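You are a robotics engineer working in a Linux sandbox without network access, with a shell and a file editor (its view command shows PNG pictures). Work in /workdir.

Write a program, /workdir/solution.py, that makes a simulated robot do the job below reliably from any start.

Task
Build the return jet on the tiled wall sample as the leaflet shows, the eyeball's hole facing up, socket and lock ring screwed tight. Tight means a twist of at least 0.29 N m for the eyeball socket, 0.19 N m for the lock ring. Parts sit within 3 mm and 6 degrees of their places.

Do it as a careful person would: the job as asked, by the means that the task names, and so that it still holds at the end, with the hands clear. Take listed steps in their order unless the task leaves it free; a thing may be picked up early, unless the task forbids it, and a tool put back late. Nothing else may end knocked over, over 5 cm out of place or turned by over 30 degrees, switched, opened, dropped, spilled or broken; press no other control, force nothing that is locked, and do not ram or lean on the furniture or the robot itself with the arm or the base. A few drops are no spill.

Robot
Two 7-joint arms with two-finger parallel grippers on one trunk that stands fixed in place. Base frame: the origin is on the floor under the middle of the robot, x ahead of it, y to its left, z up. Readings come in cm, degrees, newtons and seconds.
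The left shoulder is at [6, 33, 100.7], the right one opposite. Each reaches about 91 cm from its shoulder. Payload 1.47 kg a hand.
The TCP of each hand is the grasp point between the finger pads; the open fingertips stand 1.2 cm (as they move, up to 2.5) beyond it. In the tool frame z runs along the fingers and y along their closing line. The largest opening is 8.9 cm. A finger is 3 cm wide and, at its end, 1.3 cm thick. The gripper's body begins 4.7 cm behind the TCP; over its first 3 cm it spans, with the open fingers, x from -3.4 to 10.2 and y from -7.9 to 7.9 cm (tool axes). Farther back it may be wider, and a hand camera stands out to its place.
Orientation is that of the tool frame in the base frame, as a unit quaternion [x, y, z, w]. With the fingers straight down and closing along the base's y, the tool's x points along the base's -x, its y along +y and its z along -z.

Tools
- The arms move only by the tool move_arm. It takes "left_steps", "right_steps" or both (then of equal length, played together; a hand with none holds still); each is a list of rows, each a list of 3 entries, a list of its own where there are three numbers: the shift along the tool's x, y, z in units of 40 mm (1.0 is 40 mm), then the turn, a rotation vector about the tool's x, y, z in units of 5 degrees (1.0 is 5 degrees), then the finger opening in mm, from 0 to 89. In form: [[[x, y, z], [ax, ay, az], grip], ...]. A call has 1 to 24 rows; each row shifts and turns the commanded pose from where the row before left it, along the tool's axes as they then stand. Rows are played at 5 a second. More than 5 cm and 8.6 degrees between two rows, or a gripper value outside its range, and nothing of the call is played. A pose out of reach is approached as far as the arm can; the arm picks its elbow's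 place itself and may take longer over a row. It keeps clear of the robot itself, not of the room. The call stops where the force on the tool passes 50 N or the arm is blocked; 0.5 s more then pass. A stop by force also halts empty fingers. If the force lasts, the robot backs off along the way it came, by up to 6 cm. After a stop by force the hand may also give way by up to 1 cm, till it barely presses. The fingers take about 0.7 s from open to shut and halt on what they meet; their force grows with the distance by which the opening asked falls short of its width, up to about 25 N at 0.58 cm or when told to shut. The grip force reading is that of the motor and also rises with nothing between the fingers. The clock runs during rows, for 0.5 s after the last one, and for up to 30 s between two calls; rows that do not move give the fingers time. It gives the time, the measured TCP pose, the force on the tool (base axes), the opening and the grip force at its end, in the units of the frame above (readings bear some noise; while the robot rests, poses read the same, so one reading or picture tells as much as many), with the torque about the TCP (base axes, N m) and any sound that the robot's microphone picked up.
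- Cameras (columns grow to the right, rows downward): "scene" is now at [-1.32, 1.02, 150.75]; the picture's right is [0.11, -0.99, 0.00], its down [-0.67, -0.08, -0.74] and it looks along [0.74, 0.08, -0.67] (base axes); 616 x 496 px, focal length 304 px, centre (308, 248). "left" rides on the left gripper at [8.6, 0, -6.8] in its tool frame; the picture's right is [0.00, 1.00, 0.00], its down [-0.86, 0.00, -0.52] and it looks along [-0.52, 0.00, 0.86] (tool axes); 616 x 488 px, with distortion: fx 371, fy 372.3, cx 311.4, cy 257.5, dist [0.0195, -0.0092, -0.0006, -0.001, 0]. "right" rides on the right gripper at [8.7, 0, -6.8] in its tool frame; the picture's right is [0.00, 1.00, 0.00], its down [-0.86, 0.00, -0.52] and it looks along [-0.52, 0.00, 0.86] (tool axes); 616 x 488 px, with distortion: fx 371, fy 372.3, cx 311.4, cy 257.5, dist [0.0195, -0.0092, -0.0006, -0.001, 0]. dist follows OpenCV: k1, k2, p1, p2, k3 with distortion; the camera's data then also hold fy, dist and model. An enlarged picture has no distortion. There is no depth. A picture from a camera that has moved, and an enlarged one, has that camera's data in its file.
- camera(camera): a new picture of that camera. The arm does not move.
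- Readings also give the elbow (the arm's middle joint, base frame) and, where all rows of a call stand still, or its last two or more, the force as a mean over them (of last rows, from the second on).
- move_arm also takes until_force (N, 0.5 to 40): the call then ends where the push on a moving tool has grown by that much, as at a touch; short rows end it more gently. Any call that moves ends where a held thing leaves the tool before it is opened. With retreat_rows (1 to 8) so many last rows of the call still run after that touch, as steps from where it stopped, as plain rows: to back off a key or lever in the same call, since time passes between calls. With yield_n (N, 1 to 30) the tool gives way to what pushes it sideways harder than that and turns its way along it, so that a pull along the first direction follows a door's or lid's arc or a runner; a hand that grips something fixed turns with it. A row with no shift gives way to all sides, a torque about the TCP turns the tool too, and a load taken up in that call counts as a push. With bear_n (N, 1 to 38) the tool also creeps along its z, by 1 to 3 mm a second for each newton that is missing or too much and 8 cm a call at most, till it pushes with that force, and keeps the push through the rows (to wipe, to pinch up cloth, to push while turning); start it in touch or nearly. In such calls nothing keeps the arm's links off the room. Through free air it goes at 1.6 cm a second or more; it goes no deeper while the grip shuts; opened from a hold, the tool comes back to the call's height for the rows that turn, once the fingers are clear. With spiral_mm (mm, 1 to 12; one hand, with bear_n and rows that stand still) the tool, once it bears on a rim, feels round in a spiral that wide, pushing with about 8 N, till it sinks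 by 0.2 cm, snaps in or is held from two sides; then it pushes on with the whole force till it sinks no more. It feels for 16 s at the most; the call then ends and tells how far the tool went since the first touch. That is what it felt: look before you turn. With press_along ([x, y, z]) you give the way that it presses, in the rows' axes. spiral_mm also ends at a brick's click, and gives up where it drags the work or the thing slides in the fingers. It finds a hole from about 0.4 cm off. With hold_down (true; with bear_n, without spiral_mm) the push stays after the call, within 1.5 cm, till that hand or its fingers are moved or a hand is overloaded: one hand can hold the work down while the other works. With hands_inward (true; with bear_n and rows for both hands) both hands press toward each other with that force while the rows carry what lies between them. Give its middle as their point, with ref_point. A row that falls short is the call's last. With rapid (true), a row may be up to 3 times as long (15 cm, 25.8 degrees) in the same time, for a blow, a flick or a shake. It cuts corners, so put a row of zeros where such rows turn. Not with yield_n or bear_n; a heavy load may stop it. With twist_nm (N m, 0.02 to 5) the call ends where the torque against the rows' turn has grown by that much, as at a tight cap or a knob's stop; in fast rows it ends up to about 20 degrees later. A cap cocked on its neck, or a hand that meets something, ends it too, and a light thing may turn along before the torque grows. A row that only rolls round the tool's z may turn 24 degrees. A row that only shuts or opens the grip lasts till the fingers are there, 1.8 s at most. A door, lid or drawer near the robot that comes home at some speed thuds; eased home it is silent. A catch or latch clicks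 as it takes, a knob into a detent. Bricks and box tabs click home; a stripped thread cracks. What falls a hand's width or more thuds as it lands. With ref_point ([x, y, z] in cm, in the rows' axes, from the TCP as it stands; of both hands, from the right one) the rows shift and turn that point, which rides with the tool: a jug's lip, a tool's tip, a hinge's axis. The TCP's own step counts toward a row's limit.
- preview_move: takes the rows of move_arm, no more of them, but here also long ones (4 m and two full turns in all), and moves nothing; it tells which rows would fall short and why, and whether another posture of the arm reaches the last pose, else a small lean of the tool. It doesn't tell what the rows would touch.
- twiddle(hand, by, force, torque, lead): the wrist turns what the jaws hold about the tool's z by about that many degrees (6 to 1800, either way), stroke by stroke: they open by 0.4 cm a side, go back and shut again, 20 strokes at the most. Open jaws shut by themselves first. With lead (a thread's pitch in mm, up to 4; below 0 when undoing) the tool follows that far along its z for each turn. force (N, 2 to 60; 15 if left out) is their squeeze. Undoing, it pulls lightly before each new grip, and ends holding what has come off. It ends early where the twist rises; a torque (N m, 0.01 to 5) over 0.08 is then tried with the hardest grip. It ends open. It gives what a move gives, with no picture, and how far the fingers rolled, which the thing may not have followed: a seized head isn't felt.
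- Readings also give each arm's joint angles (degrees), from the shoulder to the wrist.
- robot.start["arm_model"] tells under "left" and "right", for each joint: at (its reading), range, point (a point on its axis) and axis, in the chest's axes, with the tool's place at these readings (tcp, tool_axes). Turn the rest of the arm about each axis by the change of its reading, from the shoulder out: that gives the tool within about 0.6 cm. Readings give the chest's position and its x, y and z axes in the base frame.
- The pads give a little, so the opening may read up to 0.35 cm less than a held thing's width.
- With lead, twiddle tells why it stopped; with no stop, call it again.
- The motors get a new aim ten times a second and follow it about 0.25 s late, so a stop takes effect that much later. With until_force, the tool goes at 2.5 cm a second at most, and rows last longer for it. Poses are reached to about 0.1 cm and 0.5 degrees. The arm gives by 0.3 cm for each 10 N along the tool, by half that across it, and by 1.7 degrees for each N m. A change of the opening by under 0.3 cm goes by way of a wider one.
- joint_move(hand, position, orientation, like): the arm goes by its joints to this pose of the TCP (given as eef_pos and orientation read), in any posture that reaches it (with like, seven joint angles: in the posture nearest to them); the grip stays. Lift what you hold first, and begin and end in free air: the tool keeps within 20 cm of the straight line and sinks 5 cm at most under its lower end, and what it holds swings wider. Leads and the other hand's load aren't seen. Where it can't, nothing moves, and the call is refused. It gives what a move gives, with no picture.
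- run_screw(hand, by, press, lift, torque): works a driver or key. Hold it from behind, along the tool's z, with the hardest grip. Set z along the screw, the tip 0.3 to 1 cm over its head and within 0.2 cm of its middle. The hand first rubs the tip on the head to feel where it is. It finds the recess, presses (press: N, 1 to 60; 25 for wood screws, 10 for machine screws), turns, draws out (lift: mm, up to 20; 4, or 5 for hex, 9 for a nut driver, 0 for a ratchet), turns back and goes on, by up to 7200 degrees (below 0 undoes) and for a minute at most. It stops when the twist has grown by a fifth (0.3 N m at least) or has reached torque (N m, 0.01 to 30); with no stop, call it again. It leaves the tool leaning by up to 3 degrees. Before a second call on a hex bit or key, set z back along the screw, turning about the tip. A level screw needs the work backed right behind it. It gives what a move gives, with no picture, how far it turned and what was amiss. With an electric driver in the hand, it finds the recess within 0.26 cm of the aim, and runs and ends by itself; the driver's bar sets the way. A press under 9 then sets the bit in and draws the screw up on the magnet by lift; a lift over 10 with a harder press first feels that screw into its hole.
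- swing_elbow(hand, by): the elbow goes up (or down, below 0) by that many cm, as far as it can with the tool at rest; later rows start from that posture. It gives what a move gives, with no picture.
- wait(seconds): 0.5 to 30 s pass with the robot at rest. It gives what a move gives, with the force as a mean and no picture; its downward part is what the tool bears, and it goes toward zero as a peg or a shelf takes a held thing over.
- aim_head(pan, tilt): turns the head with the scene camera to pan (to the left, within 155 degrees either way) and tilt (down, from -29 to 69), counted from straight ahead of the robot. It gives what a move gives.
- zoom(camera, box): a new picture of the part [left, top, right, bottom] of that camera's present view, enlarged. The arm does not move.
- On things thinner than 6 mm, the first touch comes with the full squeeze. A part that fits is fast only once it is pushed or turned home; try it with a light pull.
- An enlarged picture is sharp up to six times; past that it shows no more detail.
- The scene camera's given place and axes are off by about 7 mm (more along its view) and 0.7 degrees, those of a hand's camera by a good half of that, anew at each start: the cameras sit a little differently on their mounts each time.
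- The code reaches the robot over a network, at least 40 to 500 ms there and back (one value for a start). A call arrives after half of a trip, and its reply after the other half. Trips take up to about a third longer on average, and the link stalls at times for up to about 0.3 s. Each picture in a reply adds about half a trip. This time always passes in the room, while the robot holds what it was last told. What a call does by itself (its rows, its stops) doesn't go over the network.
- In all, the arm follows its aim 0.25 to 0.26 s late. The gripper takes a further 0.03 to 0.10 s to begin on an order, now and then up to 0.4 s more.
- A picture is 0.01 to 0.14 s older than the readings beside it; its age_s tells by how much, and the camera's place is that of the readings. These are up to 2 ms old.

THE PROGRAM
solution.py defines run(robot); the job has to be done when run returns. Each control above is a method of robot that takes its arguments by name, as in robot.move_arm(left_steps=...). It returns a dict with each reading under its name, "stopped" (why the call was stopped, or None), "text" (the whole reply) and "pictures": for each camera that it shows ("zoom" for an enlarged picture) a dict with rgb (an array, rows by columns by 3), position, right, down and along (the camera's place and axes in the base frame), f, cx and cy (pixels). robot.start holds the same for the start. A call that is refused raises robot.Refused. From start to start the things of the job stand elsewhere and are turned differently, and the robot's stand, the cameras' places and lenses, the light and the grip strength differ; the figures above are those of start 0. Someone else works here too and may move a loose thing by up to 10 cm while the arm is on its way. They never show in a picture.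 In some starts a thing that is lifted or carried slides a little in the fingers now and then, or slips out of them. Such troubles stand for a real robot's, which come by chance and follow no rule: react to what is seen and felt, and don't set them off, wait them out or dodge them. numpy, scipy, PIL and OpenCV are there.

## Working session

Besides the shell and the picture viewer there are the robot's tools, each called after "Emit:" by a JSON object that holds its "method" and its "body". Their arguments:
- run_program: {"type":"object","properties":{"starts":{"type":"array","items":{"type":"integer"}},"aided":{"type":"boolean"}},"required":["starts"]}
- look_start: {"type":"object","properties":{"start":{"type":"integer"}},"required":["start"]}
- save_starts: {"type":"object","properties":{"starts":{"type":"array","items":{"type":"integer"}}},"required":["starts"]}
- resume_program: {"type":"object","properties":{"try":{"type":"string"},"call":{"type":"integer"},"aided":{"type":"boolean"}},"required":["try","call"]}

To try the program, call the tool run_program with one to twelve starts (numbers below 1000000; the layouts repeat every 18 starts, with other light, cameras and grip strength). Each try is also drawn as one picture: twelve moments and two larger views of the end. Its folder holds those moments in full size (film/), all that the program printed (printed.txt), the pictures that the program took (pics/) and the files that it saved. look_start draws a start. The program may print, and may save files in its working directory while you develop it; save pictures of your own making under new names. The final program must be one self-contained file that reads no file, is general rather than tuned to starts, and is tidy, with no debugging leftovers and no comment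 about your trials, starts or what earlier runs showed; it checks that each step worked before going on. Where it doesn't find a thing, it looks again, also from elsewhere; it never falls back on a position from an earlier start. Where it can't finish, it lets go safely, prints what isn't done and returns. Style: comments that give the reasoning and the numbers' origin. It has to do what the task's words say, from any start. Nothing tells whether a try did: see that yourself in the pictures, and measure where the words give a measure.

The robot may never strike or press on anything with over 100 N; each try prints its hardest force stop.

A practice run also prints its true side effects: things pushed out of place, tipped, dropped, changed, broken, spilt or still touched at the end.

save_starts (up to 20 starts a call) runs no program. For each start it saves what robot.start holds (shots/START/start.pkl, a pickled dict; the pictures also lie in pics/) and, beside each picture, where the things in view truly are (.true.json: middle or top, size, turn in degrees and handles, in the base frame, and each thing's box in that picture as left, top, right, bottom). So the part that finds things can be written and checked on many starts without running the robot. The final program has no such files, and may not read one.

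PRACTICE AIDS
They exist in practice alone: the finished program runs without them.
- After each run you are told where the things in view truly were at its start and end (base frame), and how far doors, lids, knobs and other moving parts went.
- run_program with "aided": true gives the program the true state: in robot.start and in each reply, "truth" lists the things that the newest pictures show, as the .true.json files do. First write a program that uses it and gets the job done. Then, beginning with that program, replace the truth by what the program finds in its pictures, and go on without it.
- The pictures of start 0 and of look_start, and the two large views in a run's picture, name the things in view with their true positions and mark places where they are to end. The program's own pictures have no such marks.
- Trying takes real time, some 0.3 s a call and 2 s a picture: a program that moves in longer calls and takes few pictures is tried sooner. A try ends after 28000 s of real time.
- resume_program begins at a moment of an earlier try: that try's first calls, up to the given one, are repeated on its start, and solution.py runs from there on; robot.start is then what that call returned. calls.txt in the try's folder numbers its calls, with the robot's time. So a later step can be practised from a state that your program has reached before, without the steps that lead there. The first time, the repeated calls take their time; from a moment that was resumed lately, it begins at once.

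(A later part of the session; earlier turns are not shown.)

```bash
cd /workdir/dev; ls; cat mk.sh; wc -l p*.py; ls /workdir /workdir/runs | head -80
```

```text
MM.pkl
ba.py
bak
dat.py
dbg.py
ds7.pkl
e1.py
e2.py
e3.py
e4.py
e5.py
e6.py
e7.py
e8.py
ed.py
fake.py
g1.py
g2.py
g3.py
g4.py
g5.py
g6.py
g7.py
g8.py
g9.py
geo.py
lg.sh
lib0.py
lib1.py
m7.pkl
m7b.pkl
mk.sh
off.py
p1_head.py
p2_see.py
p3_find.py
p4_arm.py
p5_job.py
pic.py
sh.sh
t1.py
t2.py
t3.py
t4.py
t5.py
t6.py
t7.py
t8.py
x1.py
x2.py
x3.py
x4.py
#!/bin/bash
cd /workdir/dev; cat p1_head.py p2_see.py p3_find.py p4_arm.py p5_job.py "$@" > ../solution.py; python3 -m py_compile ../solution.py && wc -l ../solution.py
  199 p1_head.py
  222 p2_see.py
   80 p3_find.py
  145 p4_arm.py
  689 p5_job.py
    8 pic.py
 1343 total
/workdir:
__pycache__
dev
mont.py
pics
runs
shots
solution.py
start0
tmp

/workdir/runs:
001_start0
003_start0
004_start0
005_start7
006_start7
007_start7
008_start7
009_start7
010_start7
011_start7
012_start7
013_start7
014_start0
014_start10
014_start14
014_start15
014_start16
014_start2
014_start4
014_start9
015_start10
016_start0
016_start14
016_start15
016_start16
016_start2
016_start4
016_start9
017_start7
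018_start7
019_start0
019_start10
019_start4
019_start7
020_start4
021_start4
022_start2
022_start7
023_start0
023_start8
024_start2
024_start8
025_start11
025_start17
026_start13
026_start3
027_start19
027_start23
027_start24
027_start27
027_start30
027_start33
```

```bash
cd /workdir/dev; cat p5_job.py
```

```text
# ---------------------------------------------------------------- the job

# Levels over the floor of the fitting's recess, measured in pictures and by touch.
BENCH, RAILS, TILES, RIM = -4.3, -2.6, -0.3, 0.7

# seat: the level of the part's foot when fitted; lands: its level where it meets its thread.
# band: the height over the foot at which it is gripped; bite: how far past that the fingertips go.
# match: the least share of its outline that must be seen; other things reach 0.1 less at most.
# lead: the thread's pitch in mm.  twists: N m to tighten with, the first about half as much
# again as is asked; the later ones, still over it, are for pads that slip.
Step = namedtuple("Step", "shape seat lands band bite match lead twists")
STEPS = (Step(GASKET, 0.0, 0.0, 0.16, 0.42, 0.48, 0, ()),
         Step(FACE_RING, 0.37, 0.37, 0.35, 0.3, 0.6, 0, ()),
         Step(SOCKET, -0.9, -0.2, 2.85, 0.35, 0.62, 2.5, (0.45, 0.38, 0.33)),
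         Step(EYEBALL, 2.22, 2.22, 1.45, 0.5, 0.72, 0, ()),
         Step(LOCK_RING, 2.63, 3.1, 0.7, 0.4, 0.6, 2.0, (0.34, 0.28, 0.23)))
BALL, LOCK = STEPS[3:]
ROUNDS = 16     # of looking and acting, for one part; without trouble it takes two to four


def hand_points(opening):
    """Points on the fingertips and on the rest of the hand in tool axes, from the gripper's data."""
    def box(xs, ys, zs):
        spans = [np.linspace(a, b, int(abs(b - a) / 1.2) + 2) for a, b in (xs, ys, zs)]
        points = np.stack(np.meshgrid(*spans), axis=-1).reshape(-1, 3)
        return np.vstack([points, points * [1, -1, 1]])

    tip, inner = tip_depth(opening), opening / 2
    fingers = box((-1.5, 1.5), (inner, inner + 1.3), (tip - 2.5, tip))
    links = box((-1.5, 1.5), (inner, inner + 3.4), (-4.7, tip - 2.5))
    body = box((-3.4, 10.2), (0, 7.9), (-7.7, -4.7))
    flange = box((-5, 5), (0, 5), (-12, -10))
    return fingers, np.vstack([links, body, flange])


def opening_for(step):
    return min(2 * step.shape.radius + 1.4, WIDEST)


def headroom(step, pose):
    """How far the fingertips rise from their grip to the top of the part."""
    return step.shape.highest(pose) - (pose.foot + pose.axis * step.band)[2] + step.bite


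class Job:
    """Each round looks at where the part really is and then does what that calls for, so a part
    that was moved, slid or fell is dealt with like any other."""

    def __init__(self, robot):
        self.robot = robot
        self.arms = [Arm(robot, "right"), Arm(robot, "left")]
        self.arm = self.arms[0]     # the one at work; the other is parked
        self.foot = None            # of the fitting
        self.square = 0.0           # bearing of the sample's edges
        self.rest = None            # middle of the gasket's rest and bearing of its rails
        self.places = {}            # shape: pose, of the loose parts as last seen
        self.fitted = {}            # shape: level, of the parts that are in place
        self.held = None            # pose in tool axes of the part in the hand
        self.misses = []            # where the part in question was expected and not seen

    # ------------------------------------------------------------ getting about

    def solids(self, but=None):
        """The fitting and what is in it, as (shape, pose)."""
        return [(shape, Pose(self.foot + UP * level, UP))
                for shape, level in {FITTING: 0.0, **self.fitted}.items() if shape is not but]

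    def off_sample(self, points):
        """How far the points lie outside the 20.8 cm square of the sample, seen from above."""
        return abs((points - self.foot) @ rot(UP * self.square))[..., :2].max(axis=-1) - 10.4

    def room(self, tcp, tool, step, pose):
        """The least distance from the open hand to the things round the part.
        The fingertips may come down to whatever the part lies on."""
        fingers, rest = (points @ tool.T + tcp for points in hand_points(opening_for(step)))
        points = np.vstack([fingers, rest, self.arm.wrist(tcp, tool) - 7 * np.eye(3)])
        floor = self.foot[2]
        # Each thing is its outline from above, as distances outside it, and its top.
        things = [(self.foot[0] - 19 - points[:, 0], floor + BENCH), (self.off_sample(points), floor + TILES)]
        for shape, place in [*self.solids(), *self.places.items()]:
            if shape is not step.shape:
                radius = shape.radius if abs(place.axis[2]) > 0.9 else np.hypot(shape.radius, shape.height / 2)
                things.append((np.hypot(*(points - shape.middle(place)).T[:2]) - radius, shape.highest(place)))
        if self.rest is not None:
            things.append((np.hypot(*(points - self.rest[0]).T[:2]) - 7.1, floor + RAILS))
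        gaps = [np.maximum(aside, points[:, 2] - top)[len(fingers) * (top < step.shape.lowest(pose) + 0.3):].min()
                for aside, top in things]
        # The leaflet stands behind the sample and the parts, at times closely, and leans back.
        leaflet = max(self.foot[0] + 16, pose.foot[0] + step.shape.radius + 2.5) + (points[:, 2] - floor - BENCH) / 4
        # The bench ends at a wall some 57 to the right of the sample.
        return min(*gaps, (leaflet - points[:, 0]).min(), points[:, 1].min() - self.foot[1] + 54)

    def travel(self, tcp, tool):
        """Take the hand there over the top of everything, turning it well in front of the leaflet."""
        arm = self.arm
        if apart(arm.tcp, tcp) > 3 or np.linalg.norm(rotvec(arm.tool.T @ tool)) > 15:
            # The jet stands 5.1 high; a leant hand's farthest corner hangs lower than its fingers.
            lean = np.radians(max(angle(-UP, arm.tool[:, 2]), angle(-UP, tool[:, 2])))
            high = self.foot[2] + 6.5 + max(2.5, 12.9 * np.sin(lean) - 4.7 * np.cos(lean))
            start, goal = (arm.tcp, arm.tool), (tcp, tool)
            for end, limit in ((start, np.inf), (start, 3), (goal, 3), (goal, np.inf)):
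                point = np.array([min(end[0][0], self.foot[0] + limit), end[0][1], max(end[0][2], high)])
                attitude = arm.attitude(point, *arm.angles(*end))
                if np.linalg.norm(point - arm.tcp) > 1 or np.linalg.norm(rotvec(arm.tool.T @ attitude)) > 15:
                    # Rising from the edge of its reach, the arm may fall a little short.
                    with suppress(Short if end is start else ()):
                        arm.go(point, attitude, within=1.2)
                    arm.raise_elbow()
        arm.go(tcp, tool, step=2.0)

    def park(self):
        self.travel(self.arm.home, self.arm.attitude(self.arm.home, 0))

    def use(self, arm):
        if arm is not self.arm:
            self.park()
            self.arm = arm

    def use_for(self, point):
        """Change hands if the point lies well over on the other hand's side."""
        if point[1] * self.arm.side < -7:
            self.use(next(arm for arm in self.arms if arm is not self.arm))

    # ------------------------------------------------------------ finding the fitting

    def likely_places(self):
        """Where the fitting may be: where it was, then wherever the head camera sees the tiles."""
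        if self.foot is not None:
            yield self.foot
            self.park()
        for pan, tilt in ((0, 45), (25, 45), (-25, 45), (0, 25), (0, 65)):
            self.robot.aim_head(pan=pan, tilt=tilt)
            tiles = tile_patch(View(self.robot.camera(camera="scene")["pictures"]["scene"]))
            if tiles is not None:
                yield tiles + UP * 2

    def find_fitting(self):
        arm, known = self.arm, self.foot is not None
        for place in self.likely_places():
            tcp = place + UP * 17
            (self.travel if known else arm.go)(tcp, arm.pitched(tcp, 0, 20))
            view = arm.look(place, 12)
            # The head camera's height is good to about 3 cm.
            levels = [self.foot[2]] if known else place[2] + np.arange(-3.5, 3.6, 0.7)
            guesses = [Pose(np.array([*place[:2], z]), UP) for z in levels]
            found = fit(view, FITTING, guesses, 10, upright=arm.mount.any())
            if found.match > (0.35 if arm.mount.any() else 0.55):
                self.foot = found.pose.foot
                self.square = line_bearing(view, self.foot + UP * TILES, 5.8, 9, 4)
                return
            # A dropped ring can cover most of it; the rest is enough to see that it has not moved.
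            if arm.mount.any() and found.match > 0.18 and apart(found.pose.foot, self.foot) < 0.4:
                return
        raise Trouble("the wall fitting is not to be seen")

    def calibrate(self):
        """Work out how this hand's camera sits, from the empty fitting seen four ways and touched."""
        arm, sightings = self.arm, []

        def sight(slack):
            view = arm.look(self.foot, 6.5)
            found = fit(view, FITTING, [Pose(self.foot + UP * z, UP) for z in (-0.6, 0, 0.6)], slack)
            if found.match < 0.5:
                raise Trouble("the wall fitting is not where it was")
            sightings.append(sighting(view, found.pose))

        for height, roll, pitch in ((13, 0, 25), (9, -100, 0), (9, 80, 0)):
            self.travel(self.foot + UP * height, arm.pitched(self.foot, roll, pitch))
            sight(2.0)
        arm.mount, self.foot, _ = calibrate(sightings, self.foot, felt=False)
        arm.go(self.foot + UP * 5, arm.attitude(self.foot, 0))
        arm.go(self.foot + UP * 3.2, within=0.15, wary=True)
        sight(0.6)
        # The open fingertips just span the fitting's rim.
        if not arm.feel(self.foot + UP * 1.0, step=0.12):
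            raise Trouble("the rim of the wall fitting is not felt")
        felt = np.array([*self.foot[:2], arm.tcp[2] - tip_depth(arm.gap) - RIM])
        arm.mount, self.foot, error = calibrate(sightings, felt, felt=True)
        if error > 0.06:
            arm.mount = np.zeros(6)
            raise Trouble("the views of the wall fitting do not agree")

    def sight_fitting(self, view, part):
        """Bring the fitting's place up to date from a view in which the (shape, pose) part covers some of it."""
        found = fit(view, FITTING, [Pose(self.foot, UP)], 0.6, [*self.solids(but=FITTING), part], upright=True)
        if found.match < 0.4:
            raise Trouble("the wall fitting is not where it was")
        self.foot = found.pose.foot

    # ------------------------------------------------------------ finding the parts

    def supports(self, step, point):
        """The heights at which the part's lowest point may lie there."""
        if apart(point, self.foot) < 4.5:
            levels = step.lands, 1.2
        elif self.off_sample(point) < 1:
            levels = (TILES, BENCH) if self.off_sample(point) > -1.5 else (TILES,)
        else:
            levels = (BENCH, RAILS) if step.shape is GASKET else (BENCH,)
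        return [self.foot[2] + level for level in levels]

    def recognise(self, step, view, axis, guesses, slack):
        """The part's pose in the view, or None; guesses(axis) are the poses to try with an axis.

        The likely axis is tried first, then upside down, then all round if the match is not good yet.
        A less likely way has to do clearly better.
        """
        shape, solids, best = step.shape, self.solids(), Fit(None)
        coloured = has_colour(shape.colour, view.smooth, self.arm.wood)

        def possible(found):
            ground = TILES if self.off_sample(shape.middle(found.pose)) < -2 else BENCH
            columns, rows = view.skin(shape, found.pose, solids).astype(int).T
            return (found.match >= step.match and coloured[rows, columns].sum() > 2 + len(rows) / 2
                    and shape.lowest(found.pose) > self.foot[2] + ground - 1.2)

        for axes in ([axis], [-axis], [axis, -axis, *leanings(axis, 12, 30, 53, 77, 100, 125, 150, 168)]):
            if len(axes) == 1 or best.match < step.match + 0.15:
                found = fits(view, shape, [guess for way in axes for guess in guesses(way)], slack, solids, coloured=coloured)
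                found = max(filter(possible, found), key=lambda f: f.merit, default=best)
                if found.merit > 1.1 * best.merit:
                    best = found
        pose = best.pose
        if pose is None:
            return None
        # The gasket and the eyeball are alike at both ends.
        if shape in (GASKET, EYEBALL) and pose.axis[2] < 0:
            pose = shape.posed(shape.middle(pose), -pose.axis)
        # Away from the fitting, a part that is close to lying flat does, which fixes its place better.
        if angle(pose.axis, UP) < 4 and apart(pose.foot, self.foot) > 4.5:
            for z in self.supports(step, pose.foot):
                if abs(pose.foot[2] - z) < 0.5:
                    return refine(view, shape, Pose(view.at_level(view.project(pose.foot), z), UP), solids, z).pose
        return pose

    def identify(self, step, wide, pixel):
        """Enlarge the view round that pixel and see whether the part is there, upright or not."""
        shape = step.shape
        levels = self.supports(step, wide.at_level(pixel, self.foot[2] + shape.height / 2))
        under = [(wide.at_level(pixel, z + shape.height / 2), z) for z in levels]
        view = self.arm.look(under[-1][0], shape.radius + 3)
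        pose = self.recognise(step, view, UP, lambda axis: [shape.resting(xy, axis, z) for xy, z in under], 3.0)
        if pose is None or sum(apart(miss, pose.foot) < 1 for miss in self.misses) > 1:
            return False
        self.places[shape] = pose
        if shape is GASKET and abs(pose.foot[2] - self.foot[2] - RAILS) < 0.01:
            self.rest = pose.foot, line_bearing(view, pose.foot, 0, 2.2, 2)
        return True

    def survey(self, point, steps):
        """Look straight down on the bench round the point and note where those parts are.
        The fingers cover the near third of the view, so the hand stands back from the point."""
        self.use_for(point)
        arm = self.arm
        tcp = np.array([point[0] - 7, point[1], self.foot[2] + 24])
        self.travel(tcp, arm.pitched(tcp, 0, 33))
        wide = arm.look()
        arm.wood = wood_tones(wide)
        for step in steps:
            level = self.foot[2] + BENCH + step.shape.height / 2
            # The fitting's mouth is as black as the gasket; later, the jet has all the other colours.
            found = spots(wide, step.shape, arm.wood, level, self.foot, 4.9 if FACE_RING in self.fitted else 2.6)
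            # The leaflet's drawings have neither wood nor tiles round them.
            pixels = [pixel for pixel, on_wood in found
                      if on_wood or self.off_sample(wide.at_level(pixel, self.foot[2])) < 2]
            # What has dropped into the fitting does not stand out by its colour.
            if apart(point, self.foot) < 12:
                pixels.append(wide.project(self.foot + UP * (step.lands + step.shape.height / 2)))
            any(self.identify(step, wide, pixel) for pixel in pixels)
< truncated lines 272-395 >
...The eyeball goes in whichever way it is held and is set upright afterwards."""
        tool = self.arm.attitude(self.foot, roll)
        if step.shape is not EYEBALL:
            tool = tool @ rot(swing(self.held.axis, -UP))
        return self.foot + UP * (level + step.shape.height / 2) - tool @ step.shape.middle(self.held), tool

    def carry(self, step, point):
        """Take the part over that point.  It stays low, so that it would not fall far, and rises
        only to pass the fitting, 9.5 cm from whose axis the fingers and any part are clear of it."""
        arm, shape = self.arm, step.shape
        middle = shape.middle(self.carried())
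        out = (middle - self.foot) * [1, 1, 0]
        gate = self.foot + unit(out) * min(np.linalg.norm(out), 9.5)
        top = max(solid.highest(pose) for solid, pose in self.solids())
        high = middle[2] + max(top + 1.3 - shape.lowest(self.carried()), 0)
        for xy, z in ((gate, middle[2]), (gate, high), (point, high)):
            target = np.array([*xy[:2], z])
            if np.linalg.norm(target - shape.middle(self.carried())) > 0.5:
                tool = arm.attitude(target, *arm.angles(arm.tcp, arm.tool))
                arm.go(target - tool @ shape.middle(self.held), tool, step=1.5)

    def let_go(self, step, pose):
        self.arm.grip(opening_for(step))
        self.held, self.places[step.shape] = None, pose

    def set_down(self, step):
        """Put the part on a corner of the tiles, as near to upright as the hand can turn it,
        to take it again more squarely."""
        arm, shape, ways = self.arm, step.shape, []
        corners = [self.foot + 9.5 * heading(self.square + 45 + 90 * k) + UP * TILES for k in range(4)]
        corners = sorted(corners, key=lambda corner: apart(corner, arm.shoulder))[:2]
        self.carry(step, corners[0])
        self.see_held(step)
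        for (rank, corner), roll, pitch in product(enumerate(corners), range(-150, 151, 15), range(-70, 71, 5)):
            tool = arm.pitched(corner, roll, pitch)
            axis = tool @ self.held.axis
            # Let go at a slant, the part tips over its lowest edge; it is to land on the spot.
            tipping = shape.radius * (1 - max(axis[2], 0)) + shape.height / 2 * np.hypot(*axis[:2])
            pose = shape.resting(corner + unit(axis * [1, 1, 0]) * tipping, axis, corner[2])
            cost = angle(axis, UP) + 5 * rank + 0.02 * abs(roll - arm.roll)
            ways.append((cost, pose.foot - tool @ self.held.foot, tool, pose, corner))
        for _, tcp, tool, pose, corner in sorted(ways, key=lambda way: way[0]):
            if (self.off_sample(pose.foot + unit(pose.axis * [1, 1, 0]) * shape.radius * pose.axis[2]) < -0.3
                    and arm.reaches(tcp, tool) and self.room(tcp, tool, step, pose) > 0.8):
                self.travel(tcp + UP * 2.5, tool)
                arm.feel(tcp - UP * 0.8)
                self.let_go(step, Pose(corner, UP))
                return
        raise Trouble(f"there is no room to put the {shape.name} down")

    def roll_to_insert(self, step):
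        """A roll at which the hand can hold the part upright on its seat, or None.  A part to be
        screwed has to be along the wrist's axis, and the wrist is wound back for one long turn."""
        if step.lead:
            return -150 if angle(self.held.axis, -UP) < 3.5 else None
        level = max(step.lands, RIM) + 0.5
        for roll in sorted([self.arm.roll, *range(-150, 151, 15)], key=lambda r: abs(r - self.arm.roll)):
            tcp, tool = self.holding(step, level, roll)
            if self.arm.reaches(tcp, tool) and self.room(tcp, tool, step, Pose(self.foot + UP * level, UP)) > -0.1:
                return roll
        return None

    def insert(self, step):
        """Line the part up over its seat by sight, lower it till it touches, and let go."""
        arm, shape = self.arm, step.shape
        # The rings are wider than the recess lets the fingers go; they drop the last few mm.
        touch = max(step.lands, RIM + step.bite - step.band)
        self.carry(step, self.foot)
        for _ in range(6):
            roll = self.roll_to_insert(step)
            if roll is None:
                return
            arm.go(*self.holding(step, touch + 3, roll), step=1.5, within=0.15)
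            view = arm.look(self.foot + UP * (touch + 2), 7)
            self.see_held(step, view)
            self.sight_fitting(view, (shape, self.carried()))
            tcp, tool = self.holding(step, touch + 0.8, roll)
            if apart(tcp, arm.tcp) > 0.4 or np.linalg.norm(rotvec(arm.tool.T @ tool)) > 3:
                continue
            arm.go(tcp, tool, within=0.07, wary=True)
            before = self.held
            self.see_held(step)
            if np.linalg.norm(shape.middle(self.held) - shape.middle(before)) > 0.2 or angle(self.held.axis, before.axis) > 3:
                continue
            arm.feel(self.holding(step, step.lands - 0.5, roll)[0], force=4, step=0.15)
            if step.lead:
                if self.carried().foot[2] > self.foot[2] + step.lands + 0.25:
                    continue
                self.start_thread()
            self.let_go(step, shape.posed(self.foot + UP * (step.lands + shape.height / 2), self.carried().axis))
            return
        raise Trouble(f"the {shape.name} does not line up with its seat")

    def nudge(self, pose):
        """Push a ring that hangs on the rim to the middle, with an open finger level with the rim."""
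        arm, inward = self.arm, unit((self.foot - pose.foot) * [1, 1, 0])
        roll = (bearing(self.foot - arm.shoulder) - bearing(inward)) % 180 - 90
        tcp = np.array([*pose.foot[:2], self.foot[2] + RIM + 0.15 + tip_depth(WIDEST)])
        self.travel(tcp + UP * 3, arm.attitude(self.foot, roll))
        arm.feel(tcp)
        # Past the middle by the recess's play of 0.1, so that it is sure to drop in.
        end = self.foot + inward * (arm.gap / 2 - GASKET.radius + 0.12)
        arm.feel(np.array([*end[:2], arm.tcp[2]]), force=4, step=0.1)

    def wipe_upright(self, step, pose):
        """Roll the eyeball in its socket by stroking its top with the fingertips.  Once its flat
        lies against them it turns no farther, so the stroke may be a little too long."""
        arm, gap = self.arm, 1.0
        pose = EYEBALL.posed(self.foot + UP * (step.seat + EYEBALL.height / 2), pose.axis)
        middle = EYEBALL.middle(pose)
        stroke = min(np.radians(angle(pose.axis, UP)) * EYEBALL.radius + 0.3, 1.4) * unit(pose.axis * [-1, -1, 0])
        tcp = np.array([*(middle - stroke / 2)[:2], EYEBALL.highest(pose) + tip_depth(gap)])
        arm.grip(gap)
        self.travel(tcp + UP * 1.0, arm.attitude(tcp, arm.roll))
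        if not arm.feel(tcp - UP * 0.6, step=0.1):
            raise Trouble("the eyeball is not felt")
        arm.play(arm.line(arm.tcp + stroke, arm.tool, 0.07), bear_n=3)
        arm.go(arm.tcp + UP * 1.5, step=0.5)
        self.places[EYEBALL] = EYEBALL.posed(middle, UP)

    # ------------------------------------------------------------ screwing

    def start_thread(self):
        """Turn the held part 300 degrees clockwise about its own axis while bearing on it lightly."""
        arm, turns = self.arm, [rot(-UP * by) for by in np.linspace(0, 150, 20)[1:]]
        for _ in range(2):
            foot = self.carried().foot
            if arm.play([(foot + turn @ (arm.tcp - foot), turn @ arm.tool) for turn in turns], bear_n=5, twist_nm=0.2):
                break

    def twiddle(self, step, by, torque):
        """Returns whether the torque was reached, and how far the fingers rolled."""
        arm = self.arm
        stopped = arm.call("twiddle", hand=arm.name, by=by, force=12, torque=torque, lead=step.lead)
        arm.opening = min(arm.gap, WIDEST)
        return "torque asked" in (stopped or ""), abs(arm.reply["fingers rolled"])

    def straddle(self, step, level, roll):
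        """Bring the open fingers round a part that stands on its thread at that level."""
        pose, tool = Pose(self.foot + UP * level, UP), self.arm.attitude(self.foot, roll)
        tcp = self.grip_at(step, pose, tool)
        self.reach_round(step, pose, tcp, tool)
        self.arm.go(tcp, tool, within=0.07)
        return pose

    def unscrew(self, step, by):
        self.arm.call("twiddle", hand=self.arm.name, by=-by, force=12, torque=0.7, lead=-step.lead)
        self.arm.grip(opening_for(step))
        self.arm.go(self.arm.tcp + UP * 5, wary=True)

    def screw(self, step, pose):
        """Run the part down its thread and tighten it.  Returns whether it is tight."""
        level = pose.foot[2] - self.foot[2]
        caught = level < step.lands - 0.07
        pose = self.straddle(step, level, -60 if caught else -150)
        if not caught:
            self.grasp(step, pose)
            self.start_thread()
            self.let_go(step, pose)
            return False
        self.places[step.shape] = Pose(self.foot + UP * step.seat, UP)
        due = max(level - step.seat, 0) * 3600 / step.lead
        reached, rolled = self.twiddle(step, due + 200, 0.1)
        if reached and rolled < due - 400 and self.twiddle(step, due - rolled, 0.1)[1] < 60:
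            # It binds over a turn short of its seat.  Forcing it would spoil the thread.
            self.unscrew(step, (step.lands - level) * 3600 / step.lead + rolled + 200)
            raise Trouble(f"the {step.shape.name} is cross-threaded")
        if not reached or rolled < due - 400:
            return False
        # The last 30 degrees take up the twist.  It is tight when it twice takes the torque
        # without turning.  Short strokes, since slipping pads would drag the loose sample round.
        for torque in step.twists:
            firm = 0
            for _ in range(4):
                reached, rolled = self.twiddle(step, 50, torque)
                if not reached:
                    break
                firm += rolled < 8
                if firm == 2:
                    return True
        return False

    # ------------------------------------------------------------ the whole

    def recover(self, step):
        """After trouble: open an empty hand, and make sure of the fitting's place."""
        if not self.has_width_of(step):
            self.held = None
        if self.held is None:
            self.arm.grip(max(opening_for(step), min(self.arm.gap, WIDEST)))
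            self.places.pop(step.shape, None)
        here = self.arm.tcp
        self.find_fitting()
        if self.held is None:
            self.search(step, here)

    def install(self, step):
        shape, tight, troubled = step.shape, False, False
        for _ in range(ROUNDS):
            try:
                if troubled:
                    self.recover(step)
                    troubled = False
                if self.held is None:
                    pose = self.approach(step)
                    middle = shape.middle(pose) - self.foot
                    off, level, tilt = np.hypot(*middle[:2]), middle[2] - shape.height / 2, angle(pose.axis, UP)
                    # A tilted eyeball is placed less exactly, but it cannot rest near its cup without being in it.
                    seated = max(off / 0.25, abs(level - step.seat) / 0.2) < (3 if shape is EYEBALL else 1)
                    if seated and tilt < 3 and (tight or not step.lead):
                        del self.places[shape]
                        self.fitted[shape] = step.seat
                        return
                    if seated and shape is EYEBALL:
                        self.wipe_upright(step, pose)
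                    elif step.lead and off < 0.25 and tilt < 3.5 and level < step.lands + 0.2:
                        tight = self.screw(step, pose)
                    elif shape in (GASKET, FACE_RING) and off < 1.5 and tilt < 20:
                        self.nudge(pose)
                    else:
                        self.pick(step, pose)
                if self.held is not None and self.roll_to_insert(step) is not None:
                    self.insert(step)
                if self.held is not None:
                    self.set_down(step)
            except Trouble as trouble:
                print(f"Looking again: {trouble}.")
                troubled = True
        raise Lost(f"the {shape.name} would not go in")

    def eyeball_is_askew(self):
        """Whether it is seen to have rolled under the lock ring."""
        view = self.arm.look(self.foot + UP * 4, 4)
        guesses = [EYEBALL.posed(self.foot + UP * (BALL.seat + EYEBALL.height / 2), axis)
                   for axis in (UP, *leanings(UP, 8, 16, 24))]
        found = fit(view, EYEBALL, guesses, 0.3, self.solids(but=EYEBALL))
        return found.match < BALL.match - 0.15 or angle(found.pose.axis, UP) > 4

    def free_eyeball(self):
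        """Slacken the lock ring by half a turn, set the eyeball upright, and tighten again."""
        self.straddle(LOCK, LOCK.seat, 60)
        self.unscrew(LOCK, 180)
        self.fitted[LOCK_RING] += LOCK.lead / 20
        for step in (BALL, LOCK):
            self.places[step.shape] = Pose(self.foot + UP * self.fitted.pop(step.shape), UP)
            self.install(step)

    def prepare(self, arm):
        for _ in range(4):
            try:
                self.use(arm)
                self.find_fitting()
                self.calibrate()
                self.survey(self.foot + [0, 22 * arm.side, 0], [s for s in STEPS if s.shape not in self.places])
                return
            except Trouble as trouble:
                print(f"Looking again: {trouble}.")
        raise Lost(f"the {arm.name} hand cannot make out the wall fitting")

    def build(self):
        for arm in self.arms:
            arm.go(np.array([*arm.tcp[:2], max(arm.tcp[2], arm.home[2] + 2)]))
            arm.unwind(arm.home)
        for arm in self.arms:
            self.prepare(arm)
        for step in STEPS:
            self.install(step)
            print(f"The {step.shape.name} is in place.")
        if self.eyeball_is_askew():
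            self.free_eyeball()
        self.park()

    def give_up(self, step):
        """Put down what is held, open the hand and take it clear."""
        arm = self.arm
        if self.held is not None:
            with suppress(Trouble):
                self.set_down(step)
        if self.held is not None:
            with suppress(Trouble):
                arm.feel(arm.tcp - UP * 15)
        with suppress(Trouble):
            arm.grip(WIDEST)
            if self.foot is not None:
                self.park()


def run(robot):
    job = Job(robot)
    try:
        job.build()
    except (Trouble, Lost) as trouble:
        undone = [step for step in STEPS if step.shape not in job.fitted]
        job.give_up((undone or STEPS)[0])
        print(f"Giving up: {trouble}.  Not fitted: {', '.join(step.shape.name for step in undone) or 'nothing'}.")
```

```bash
cd /workdir/dev; sed -n 268,400p p5_job.py
```

```text
            # What has dropped into the fitting does not stand out by its colour.
            if apart(point, self.foot) < 12:
                pixels.append(wide.project(self.foot + UP * (step.lands + step.shape.height / 2)))
            any(self.identify(step, wide, pixel) for pixel in pixels)

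    def search(self, step, near):
        """Survey the bench from one place after another, beginning near that point."""
        here = self.foot + np.clip(near - self.foot, [-4, -28, 0], [10, 28, 0])
        grid = [self.foot + [x, y, 0] for x in (-4, 10) for y in (-28, -14, 0, 14, 28)]
        for point in [here, *sorted(grid, key=lambda p: apart(p, here))]:
            self.survey(point, [step])
            if step.shape in self.places:
                return
        raise Lost(f"the {step.shape.name} is not to be seen")

    # ------------------------------------------------------------ taking a part

    def on_rails(self, pose):
        return self.rest is not None and np.linalg.norm(pose.foot - self.rest[0]) < 1.2

    def grip_at(self, step, pose, tool):
        """The TCP that puts the pads on the part's band.  A leant finger has one corner lower,
        so it takes the part nearer to that corner, which may come within 0.05 of the support."""
        sine = abs(tool[2, 0])
        aside = max(1.5 - 0.18 / max(sine, 1e-6), 0) * np.sign(tool[2, 0]) * tool[:, 0]
        tip = pose.foot + pose.axis * step.band + tool[:, 2] * step.bite + aside
        if not self.on_rails(pose):
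            tip[2] = max(tip[2], step.shape.lowest(pose) + 0.05 + 1.5 * sine)
        return tip - tool[:, 2] * tip_depth(2 * step.shape.radius)

    def choose_grip(self, step, pose):
        """(TCP, tool, room) of the grip that has room round the hand and is most nearly along the part's axis."""
        arm, grips = self.arm, []
        for roll, pitch in product([arm.roll, *range(-150, 151, 10)], range(0, 71, 10)):
            tool = arm.pitched(pose.foot, roll, pitch)
            closing = tool[:, 1] - pose.axis * (tool[:, 1] @ pose.axis)
            # The gasket overhangs its rails at the sides only.
            if angle(tool[:, 1], closing) > 8 or self.on_rails(pose) and abs(tool[:, 1] @ heading(self.rest[1])) > 0.2:
                continue
            tool = rot(swing(tool[:, 1], closing)) @ tool
            tcp = self.grip_at(step, pose, tool)
            if arm.reaches(tcp, tool):
                room = self.room(tcp, tool, step, pose)
                skew = angle(-tool[:, 2], UP if step.shape is EYEBALL else pose.axis)
                # A skew grip may need a second one, so it is worth a few mm of room to avoid it.
                cost = skew + 10 * (skew > 3) + 0.02 * (abs(roll - arm.roll) + abs(roll)) - 40 * min(room, 1.2)
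                grips.append((cost, tcp, tool, room))
        if not grips:
            raise Lost(f"the {step.shape.name} is out of reach")
        return min(grips, key=lambda grip: grip[0])[1:]

    def approach(self, step):
        """Hover over the part with open fingers and see exactly where it is."""
        shape = step.shape
        if shape not in self.places:
            self.search(step, self.arm.tcp)
        self.use_for(self.places[shape].foot)
        arm, pose = self.arm, self.places.pop(shape)
        tcp, tool, _ = self.choose_grip(step, pose)
        arm.opening = opening_for(step)
        self.travel(tcp + UP * (headroom(step, pose) + 3), tool)
        middle = shape.middle(pose)
        view = arm.look(middle, 7 if apart(middle, self.foot) < 3 else shape.radius + 2)
        expected, pose = pose, self.recognise(step, view, pose.axis, lambda axis: [shape.posed(middle, axis)], 1.5)
        if pose is None:
            self.misses.append(expected.foot)
            raise Trouble(f"the {shape.name} is not where it was")
        self.places[shape] = pose
        if apart(shape.middle(pose), self.foot) < 3:
            self.sight_fitting(view, (shape, pose))
        return pose

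    def reach_round(self, step, pose, tcp, tool):
        """Bring the open fingers down either side of the part."""
        arm, clear = self.arm, headroom(step, pose)
        self.travel(tcp + UP * (clear + 3), tool)
        arm.go(tcp + UP * (clear + 0.4), tool, within=0.1, wary=True)
        if arm.feel(tcp) and arm.tcp[2] > tcp[2] + 0.3:
            raise Trouble(f"a finger comes down on something at the {step.shape.name}")

    def grasp(self, step, pose):
        arm = self.arm
        arm.grip(0)
        del self.places[step.shape]
        if not self.has_width_of(step):
            raise Trouble(f"the fingers close to {arm.gap} cm on the {step.shape.name}")
        self.held = Pose((pose.foot - arm.tcp) @ arm.tool, pose.axis @ arm.tool)
        self.misses.clear()

    def has_width_of(self, step):
        """The pads give by up to 0.35 cm, and the flutes are about 0.1 deep."""
        return -0.5 < self.arm.gap - 2 * step.shape.radius < 0.3

    def pick(self, step, pose):
        arm, shape = self.arm, step.shape
        tcp, tool, room = self.choose_grip(step, pose)
        if room < -0.5:
            raise Trouble(f"there is no room to take the {shape.name}")
        self.reach_round(step, pose, tcp, tool)
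        self.grasp(step, pose)
        try:
            arm.go(arm.tcp + UP * max(self.foot[2] + RIM + 1 - shape.lowest(pose), 2.5), wary=True)
        except Trouble:
            self.let_go(step, pose)     # it is caught, and would take the sample along
            raise
        self.see_held(step)

    # ------------------------------------------------------------ carrying and placing

    def carried(self):
        return Pose(self.arm.tcp + self.arm.tool @ self.held.foot, self.arm.tool @ self.held.axis)

    def see_held(self, step, view=None):
        """Measure how the part sits in the fingers now.  It can slide, and swivel between the pads."""
        arm, shape, last = self.arm, step.shape, self.carried()
        view = view or arm.look(shape.middle(last), shape.radius + 2)
        found = fit(view, shape, [last], 1.0)
        if found.match < step.match + 0.15:
            swivelled = [shape.posed(shape.middle(last) + arm.tool[:, 2] * out, rot(arm.tool[:, 1] * by) @ last.axis)
                         for by in range(-45, 46, 9) for out in (0, 0.6)]
            found = max(found, fit(view, shape, swivelled, 1.5), key=lambda f: f.match)
        if found.match < step.match - 0.1:
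            raise Trouble(f"the {shape.name} is not seen in the hand")
        self.held = Pose((found.pose.foot - arm.tcp) @ arm.tool, found.pose.axis @ arm.tool)

    def holding(self, step, level, roll):
        """(TCP, tool) that hold the part upright over the fitting with its foot at that level.
        The eyeball goes in whichever way it is held and is set upright afterwards."""
        tool = self.arm.attitude(self.foot, roll)
        if step.shape is not EYEBALL:
            tool = tool @ rot(swing(self.held.axis, -UP))
        return self.foot + UP * (level + step.shape.height / 2) - tool @ step.shape.middle(self.held), tool
```

```bash
cd /workdir/dev; cat p1_head.py p4_arm.py
```

```text
"""Build the return jet: gasket, face ring, socket, eyeball, lock ring, in the leaflet's order.

Every part is a body of revolution, so each is found by fitting its turned outline to the
edges in an enlarged picture.  Lengths are in cm, angles in degrees, all in the base frame.
"""
from collections import namedtuple
from contextlib import suppress
from itertools import product, repeat

import cv2
import numpy as np
from scipy.optimize import least_squares
from scipy.spatial.transform import Rotation

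UP = np.array([0.0, 0.0, 1.0])


class Trouble(Exception):
    """A step did not work and is worth another try; the text says what was seen or felt."""


class Short(Trouble):
    """The arm fell short of a pose."""


class Lost(Exception):
    """The job cannot be finished."""


# ---------------------------------------------------------------- geometry

def unit(v):
    v = np.asarray(v, float)
    return v / np.maximum(np.linalg.norm(v, axis=-1, keepdims=True), 1e-12)


def rot(vector):
    return Rotation.from_rotvec(np.asarray(vector, float), degrees=True).as_matrix()


def rotvec(matrix):
    return Rotation.from_matrix(matrix).as_rotvec(degrees=True)


def angle(a, b):
    return float(np.degrees(np.arccos(np.clip(unit(a) @ unit(b), -1, 1))))


def swing(a, b):
    """Rotation vector of the shortest turn that takes direction a to b."""
    normal = np.cross(a, b)
    if np.linalg.norm(normal) < 1e-9:
        normal = np.cross(a, [0.6, 0.8, 0.0])
    return unit(normal) * angle(a, b)


def heading(degrees):
    return np.array([np.cos(np.radians(degrees)), np.sin(np.radians(degrees)), 0.0])


def bearing(v):
    return float(np.degrees(np.arctan2(v[1], v[0])))


def wrap(degrees):
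    return (degrees + 180) % 360 - 180


def apart(a, b):
    """Horizontal distance."""
    return float(np.hypot(a[0] - b[0], a[1] - b[1]))


# Where a part is: the middle of its underside, and the direction of its top.
Pose = namedtuple("Pose", "foot axis")


class Shape:
    """A body of revolution, given by its section as (radius, height) corners, anticlockwise.

    A corner with a third entry of 0 is rounded, fluted or threaded: a clean line only from the side.
    """

    CELL = 0.02

    def __init__(self, name, colour, section):
        self.name, self.colour = name, colour
        self.section = np.array([corner[:2] for corner in section], float)
        self.sharp = np.array([len(corner) == 2 for corner in section])
        self.radius, self.height = self.section.max(axis=0)
        self.low = self.section[:, 1].min()
        cells = np.round((self.section - [0, self.low]) / self.CELL).astype(np.int32) + 4
        solid = np.zeros(cells.max(axis=0)[::-1] + 5, np.uint8)
        cv2.fillPoly(solid, [cells], 1)
        # Shrunk a little, so that a point on the surface does not hide itself.
        self.solid = cv2.erode(solid, np.ones((3, 3), np.uint8)).astype(bool)

    def middle(self, pose):
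        return pose.foot + pose.axis * self.height / 2

    def posed(self, middle, axis):
        return Pose(np.asarray(middle, float) - axis * self.height / 2, axis)

    def depth(self, axis):
        """How far the lowest point lies under the foot."""
        side = np.hypot(axis[0], axis[1])
        return float(np.max(self.section[:, 0] * side - self.section[:, 1] * axis[2]))

    def lowest(self, pose):
        return pose.foot[2] - self.depth(pose.axis)

    def highest(self, pose):
        return pose.foot[2] + self.depth(-pose.axis)

    def resting(self, xy, axis, level):
        """The pose with its middle over xy and its lowest point at that level."""
        return self.posed([xy[0], xy[1], level + self.depth(axis) + axis[2] * self.height / 2], axis)

    def hides(self, pose, points, eye):
        """Which of the points this body hides from the eye."""
        rays = unit(eye - points)
        nearest = np.einsum("ij,ij->i", self.middle(pose) - points, rays)
        span = np.hypot(self.radius, self.height)
        steps = np.maximum(nearest - span, 0.1)[:, None] + np.arange(0, 2 * span, 0.12)
        q = (points - pose.foot)[:, None] + rays[:, None] * steps[..., None]
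        z = q @ pose.axis
        r = np.sqrt(np.maximum((q * q).sum(axis=-1) - z * z, 0))
        rows = np.clip((z - self.low) / self.CELL + 4.5, 0, self.solid.shape[0] - 1).astype(int)
        columns = np.clip(r / self.CELL + 4.5, 0, self.solid.shape[1] - 1).astype(int)
        return self.solid[rows, columns].any(axis=1)

    def outline(self, pose, eye, spacing):
        """Points and tangents of the circles and silhouettes that face the eye."""
        frame = rot(swing(UP, pose.axis))
        ex, ey, ez = (eye - pose.foot) @ frame
        points, tangents = [], []
        for r, z in self.section[self.sharp | (abs(ez - self.height / 2) < 0.6 * np.hypot(ex, ey))]:
            phi = np.linspace(0, 2 * np.pi, int(2 * np.pi * r / spacing), endpoint=False)
            points.append(np.c_[r * np.cos(phi), r * np.sin(phi), z + 0 * phi])
            tangents.append(np.c_[-np.sin(phi), np.cos(phi), 0 * phi])
        for a, b in zip(self.section, np.roll(self.section, -1, axis=0)):
            dr, dz = unit(b - a)
            if dz < 0.2:
                continue
            # An outer cone is seen edge-on where its normal stands square to the line of sight.
            cosine = (dz * a[0] + dr * (ez - a[1])) / (dz * max(np.hypot(ex, ey), 1e-6))
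            if abs(cosine) < 1:
                count = max(1, round(np.linalg.norm(b - a) / spacing))
                r, z = (a + np.outer((np.arange(count) + 0.5) / count, b - a)).T
                for phi in np.arctan2(ey, ex) + np.arccos(cosine) * np.array([-1, 1]):
                    points.append(np.c_[r * np.cos(phi), r * np.sin(phi), z])
                    tangents.append(np.tile([dr * np.cos(phi), dr * np.sin(phi), dz], (count, 1)))
        return np.vstack(points) @ frame.T + pose.foot, np.vstack(tangents) @ frame.T

    def skin(self, pose):
        """Points spread over the surface, for checking its colour."""
        ends = np.roll(self.section, -1, axis=0)
        wide = np.linalg.norm(ends - self.section, axis=1) > 0.3
        r, z = ((self.section + ends) / 2)[wide].T[:, :, None]
        phi = np.radians(np.arange(0, 360, 20))
        local = np.stack([r * np.cos(phi), r * np.sin(phi), z + 0 * phi], axis=-1).reshape(-1, 3)
        return local @ rot(swing(UP, pose.axis)).T + pose.foot


class Ball(Shape):
    """The eyeball: a sphere with a bore, flattened alike at both ends."""

    def __init__(self, name, colour, radius, height, bore):
        limit = np.arcsin(height / 2 / radius)
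        arc = [(radius * np.cos(a), height / 2 + radius * np.sin(a), 0) for a in np.linspace(-limit, limit, 9)]
        super().__init__(name, colour, [(bore, 0), arc[0][:2], *arc[1:-1], arc[-1][:2], (bore, height)])

    def outline(self, pose, eye, spacing):
        points, tangents = super().outline(pose, eye, spacing)
        middle = self.middle(pose)
        flats = abs((points - middle) @ pose.axis) > self.height / 2 - 1e-6
        # A sphere's silhouette is a circle, slightly nearer to the eye than its middle.
        share = self.radius / np.linalg.norm(eye - middle)
        frame = rot(swing(UP, eye - middle))
        phi = np.linspace(0, 2 * np.pi, int(2 * np.pi * self.radius / spacing), endpoint=False)
        side = np.sqrt(1 - share ** 2)
        rim = self.radius * np.c_[side * np.cos(phi), side * np.sin(phi), share + 0 * phi] @ frame.T
        along = np.c_[-np.sin(phi), np.cos(phi), 0 * phi] @ frame.T
        there = abs(rim @ pose.axis) < self.height / 2
        return np.vstack([points[flats], middle + rim[there]]), np.vstack([tangents[flats], along[there]])


# Sections measured in close-ups from several sides.  The fitting's foot is the floor of its recess.
FITTING = Shape("wall fitting", "white", [
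    (2.42, -0.5, 0), (4.8, -0.5, 0), (4.8, 0.7), (4.57, 0.7), (4.29, 0.38), (4.29, 0, 0), (2.54, 0), (2.42, -0.13)])
GASKET = Shape("rubber gasket", "black", [(2.58, 0), (4.18, 0), (4.18, 0.32), (2.58, 0.32)])
FACE_RING = Shape("face ring", "navy", [(2.49, 0), (4.19, 0), (4.19, 0.71), (3.8, 1.02), (2.68, 1.02), (2.49, 0.81)])
SOCKET = Shape("eyeball socket", "white", [
    (1.21, 0), (2.13, 0, 0), (2.31, 0.28), (2.28, 2.43, 0), (2.85, 2.43, 0), (2.85, 3.5, 0), (2.33, 3.5, 0),
    (2.38, 4.24), (2.28, 4.38), (2.01, 4.38), (2.01, 4.11), (1.21, 2.99)])
EYEBALL = Ball("jet eyeball", "grey", radius=1.9, height=2.9, bore=0.89)
LOCK_RING = Shape("lock ring", "navy", [
    (2.43, 0), (2.83, 0), (2.85, 1.4), (2.6, 2.2), (1.71, 2.2), (1.71, 1.9, 0), (2.43, 1.5, 0)])
PARTS = (GASKET, FACE_RING, SOCKET, EYEBALL, LOCK_RING)


# ---------------------------------------------------------------- one arm with its camera

DOWN = np.diag([-1.0, 1.0, -1.0])       # fingers straight down, closing along the base's y
WIDEST = 8.9


class Arm:
    """Moves are straight lines.  An attitude is a roll (0: the camera points away from the
    shoulder) and a lean (a rotation vector); keeping the roll inside ROLLS keeps the last
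    joint, which stops at 175 degrees, from swinging the elbow out."""

    ROLLS = 160

    def __init__(self, robot, name):
        self.robot, self.name, self.reply = robot, name, robot.start
        self.side = 1 if name == "left" else -1
        self.shoulder = np.add(robot.start["chest position"], robot.start["arm_model"][name]["point"][0])
        self.home = self.shoulder + [40, 0, 5]      # parked clear of the bench and the other arm
        self.opening = WIDEST
        self.failed = []                            # (TCP, tool) that the arm did not get to
        self.mount, self.wood = np.zeros(6), WOOD
        self.lens = robot.start["pictures"][name]
        camera = View(self.lens)
        self.camera = (camera.eye - self.tcp) @ self.tool, self.tool.T @ camera.axes

    @property
    def tcp(self):
        return np.array(self.reply[self.name + "_eef_pos"], float)

    @property
    def tool(self):
        return Rotation.from_quat(self.reply[self.name + "_orientation"]).as_matrix()

    @property
    def gap(self):
        return self.reply[self.name + "_finger_gap"]

    @property
    def roll(self):
        return self.angles(self.tcp, self.tool)[0]

    def call(self, control, **arguments):
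        try:
            self.reply = getattr(self.robot, control)(**arguments)
        except self.robot.Refused as refusal:
            raise Trouble(f"{control} is refused: {refusal}") from refusal
        return self.reply["stopped"]

    def attitude(self, point, roll, lean=(0, 0, 0)):
        return rot(lean) @ rot(UP * (bearing(point - self.shoulder) + 180 - roll)) @ DOWN

    def angles(self, point, tool):
        lean = swing(-UP, tool[:, 2])
        return wrap(bearing(point - self.shoulder) - bearing((rot(-lean) @ tool)[:, 0])), lean

    def pitched(self, point, roll, pitch):
        """The attitude leant about the closing line; a pitch over 0 raises the camera's side."""
        return self.attitude(point, roll, pitch * heading(bearing(point - self.shoulder) - roll - 90))

    def wrist(self, tcp, tool):
        """From the arm model: the wrist lies 24.7 behind the TCP and 7.6 toward the shoulder."""
        back = self.shoulder - tcp
        return tcp - 24.7 * tool[:, 2] + 7.6 * unit(back - tool[:, 2] * (back @ tool[:, 2]))

    def reaches(self, tcp, tool):
        """The stretched arm spans 64.9 from shoulder to wrist, of which 1 is kept in reserve."""
        return (np.linalg.norm(self.wrist(tcp, tool) - self.shoulder) < 63.9
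                and abs(self.angles(tcp, tool)[0]) <= self.ROLLS
                and not any(apart(tcp, p) < 6 and np.linalg.norm(rotvec(tool.T @ a)) < 18 for p, a in self.failed))

    def play(self, poses, **options):
        """Go through the (tcp, tool) poses, one row each.  Returns why it stopped, or None."""
        poses = [(self.tcp, self.tool), *poses]
        rows = [[((q - p) @ a / 4).tolist(), (rotvec(a.T @ b) / 5).tolist(), 10 * self.opening]
                for (p, a), (q, b) in zip(poses, poses[1:])]
        for first in range(0, len(rows), 24):
            if self.call("move_arm", **{self.name + "_steps": rows[first:first + 24]}, **options):
                break
        return self.reply["stopped"]

    def line(self, tcp, tool, step):
        """Poses on the way from here to there, at most step cm and 8 degrees apart."""
        start = self.tcp
        (roll, lean), (new_roll, new_lean) = self.angles(start, self.tool), self.angles(tcp, tool)
        joint = -self.side * self.reply[self.name + "_joint angles"][6]
        roll = joint + wrap(roll - joint)
        turn = (abs(new_roll - roll) + np.linalg.norm(new_lean - lean)
                + 2 * abs(wrap(bearing(tcp - self.shoulder) - bearing(start - self.shoulder))))
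        count = int(max(np.linalg.norm(tcp - start) / step, turn / 8)) + 1
        shares = np.arange(1, count + 1) / count
        points = start + np.outer(shares, tcp - start)
        return [(p, self.attitude(p, roll + s * (new_roll - roll), lean + s * (new_lean - lean)))
                for p, s in zip(points, shares)]

    def go(self, tcp, tool=None, step=4.0, within=0.6, wary=False):
        """A move through free air; a wary one is slow and ends at a touch of 8 N.
        The joints stick by about 1 mm, so a fine move is repeated."""
        tool = self.tool if tool is None else tool
        for _ in range(4):
            stopped = self.play(self.line(tcp, tool, step), **({"until_force": 8} if wary else {}))
            miss, turn = np.linalg.norm(self.tcp - tcp), np.linalg.norm(rotvec(self.tool.T @ tool))
            if stopped or miss < within and turn < 0.4 + 3 * within:
                break
        short = not stopped and (miss > within + 0.5 or turn > 5)
        if (short or "blocked" in (stopped or "")) and angle(tool[:, 2], -UP) > 15:
            self.failed.append((tcp, tool))
        if short:
            raise Short(f"the {self.name} hand does not get to {np.round(tcp, 1)}")
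        if stopped:
            raise Trouble("a move " + stopped.split(";")[0])

    def feel(self, tcp, force=3.0, step=0.25):
        """Move slowly toward tcp until something is touched.  Returns whether it was."""
        return bool(self.play(self.line(tcp, self.tool, step), until_force=force))

    def grip(self, opening):
        self.opening = opening
        self.play([(self.tcp, self.tool)])

    def unwind(self, tcp):
        """Go by the joints to the plain elbow-up posture, which keeps the elbow off the walls."""
        self.call("joint_move", hand=self.name, position=tcp.tolist(),
                  orientation=Rotation.from_matrix(self.attitude(tcp, 0)).as_quat().tolist(),
                  like=[-self.side * bearing(tcp - self.shoulder), 25, 0, 95, 0, 60, 0])

    def raise_elbow(self):
        """Moves with a leant hand can leave the elbow far out to the side, where the wall is."""
        if self.side * (self.reply[self.name + "_elbow"][1] - self.shoulder[1]) > 10:
            self.call("swing_elbow", hand=self.name, by=15)

    def look(self, point=None, radius=None):
        """The camera's whole view without distortion, or the part within radius of point, enlarged."""
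        size = np.array(self.lens["rgb"].shape[1::-1])
        corner, span = np.zeros(2), size
        if point is not None:
            place, axes = self.camera
            q = ((point - self.tcp) @ self.tool - place) @ axes
            depth = max(q[2], 5.0)
            span = size * np.clip(2 * radius * self.lens["f"] / depth / size[1], 1 / 6, 1)
            pixel = self.lens["f"] * q[:2] / depth + [self.lens["cx"], self.lens["cy"]]
            corner = np.clip(pixel - span / 2, 0, size - span)
        reply = self.robot.zoom(camera=self.name, box=[int(c) for c in (*corner, *(corner + span))])
        return View(reply["pictures"]["zoom"], self.mount, (self.tcp, self.tool, self.gap))
```

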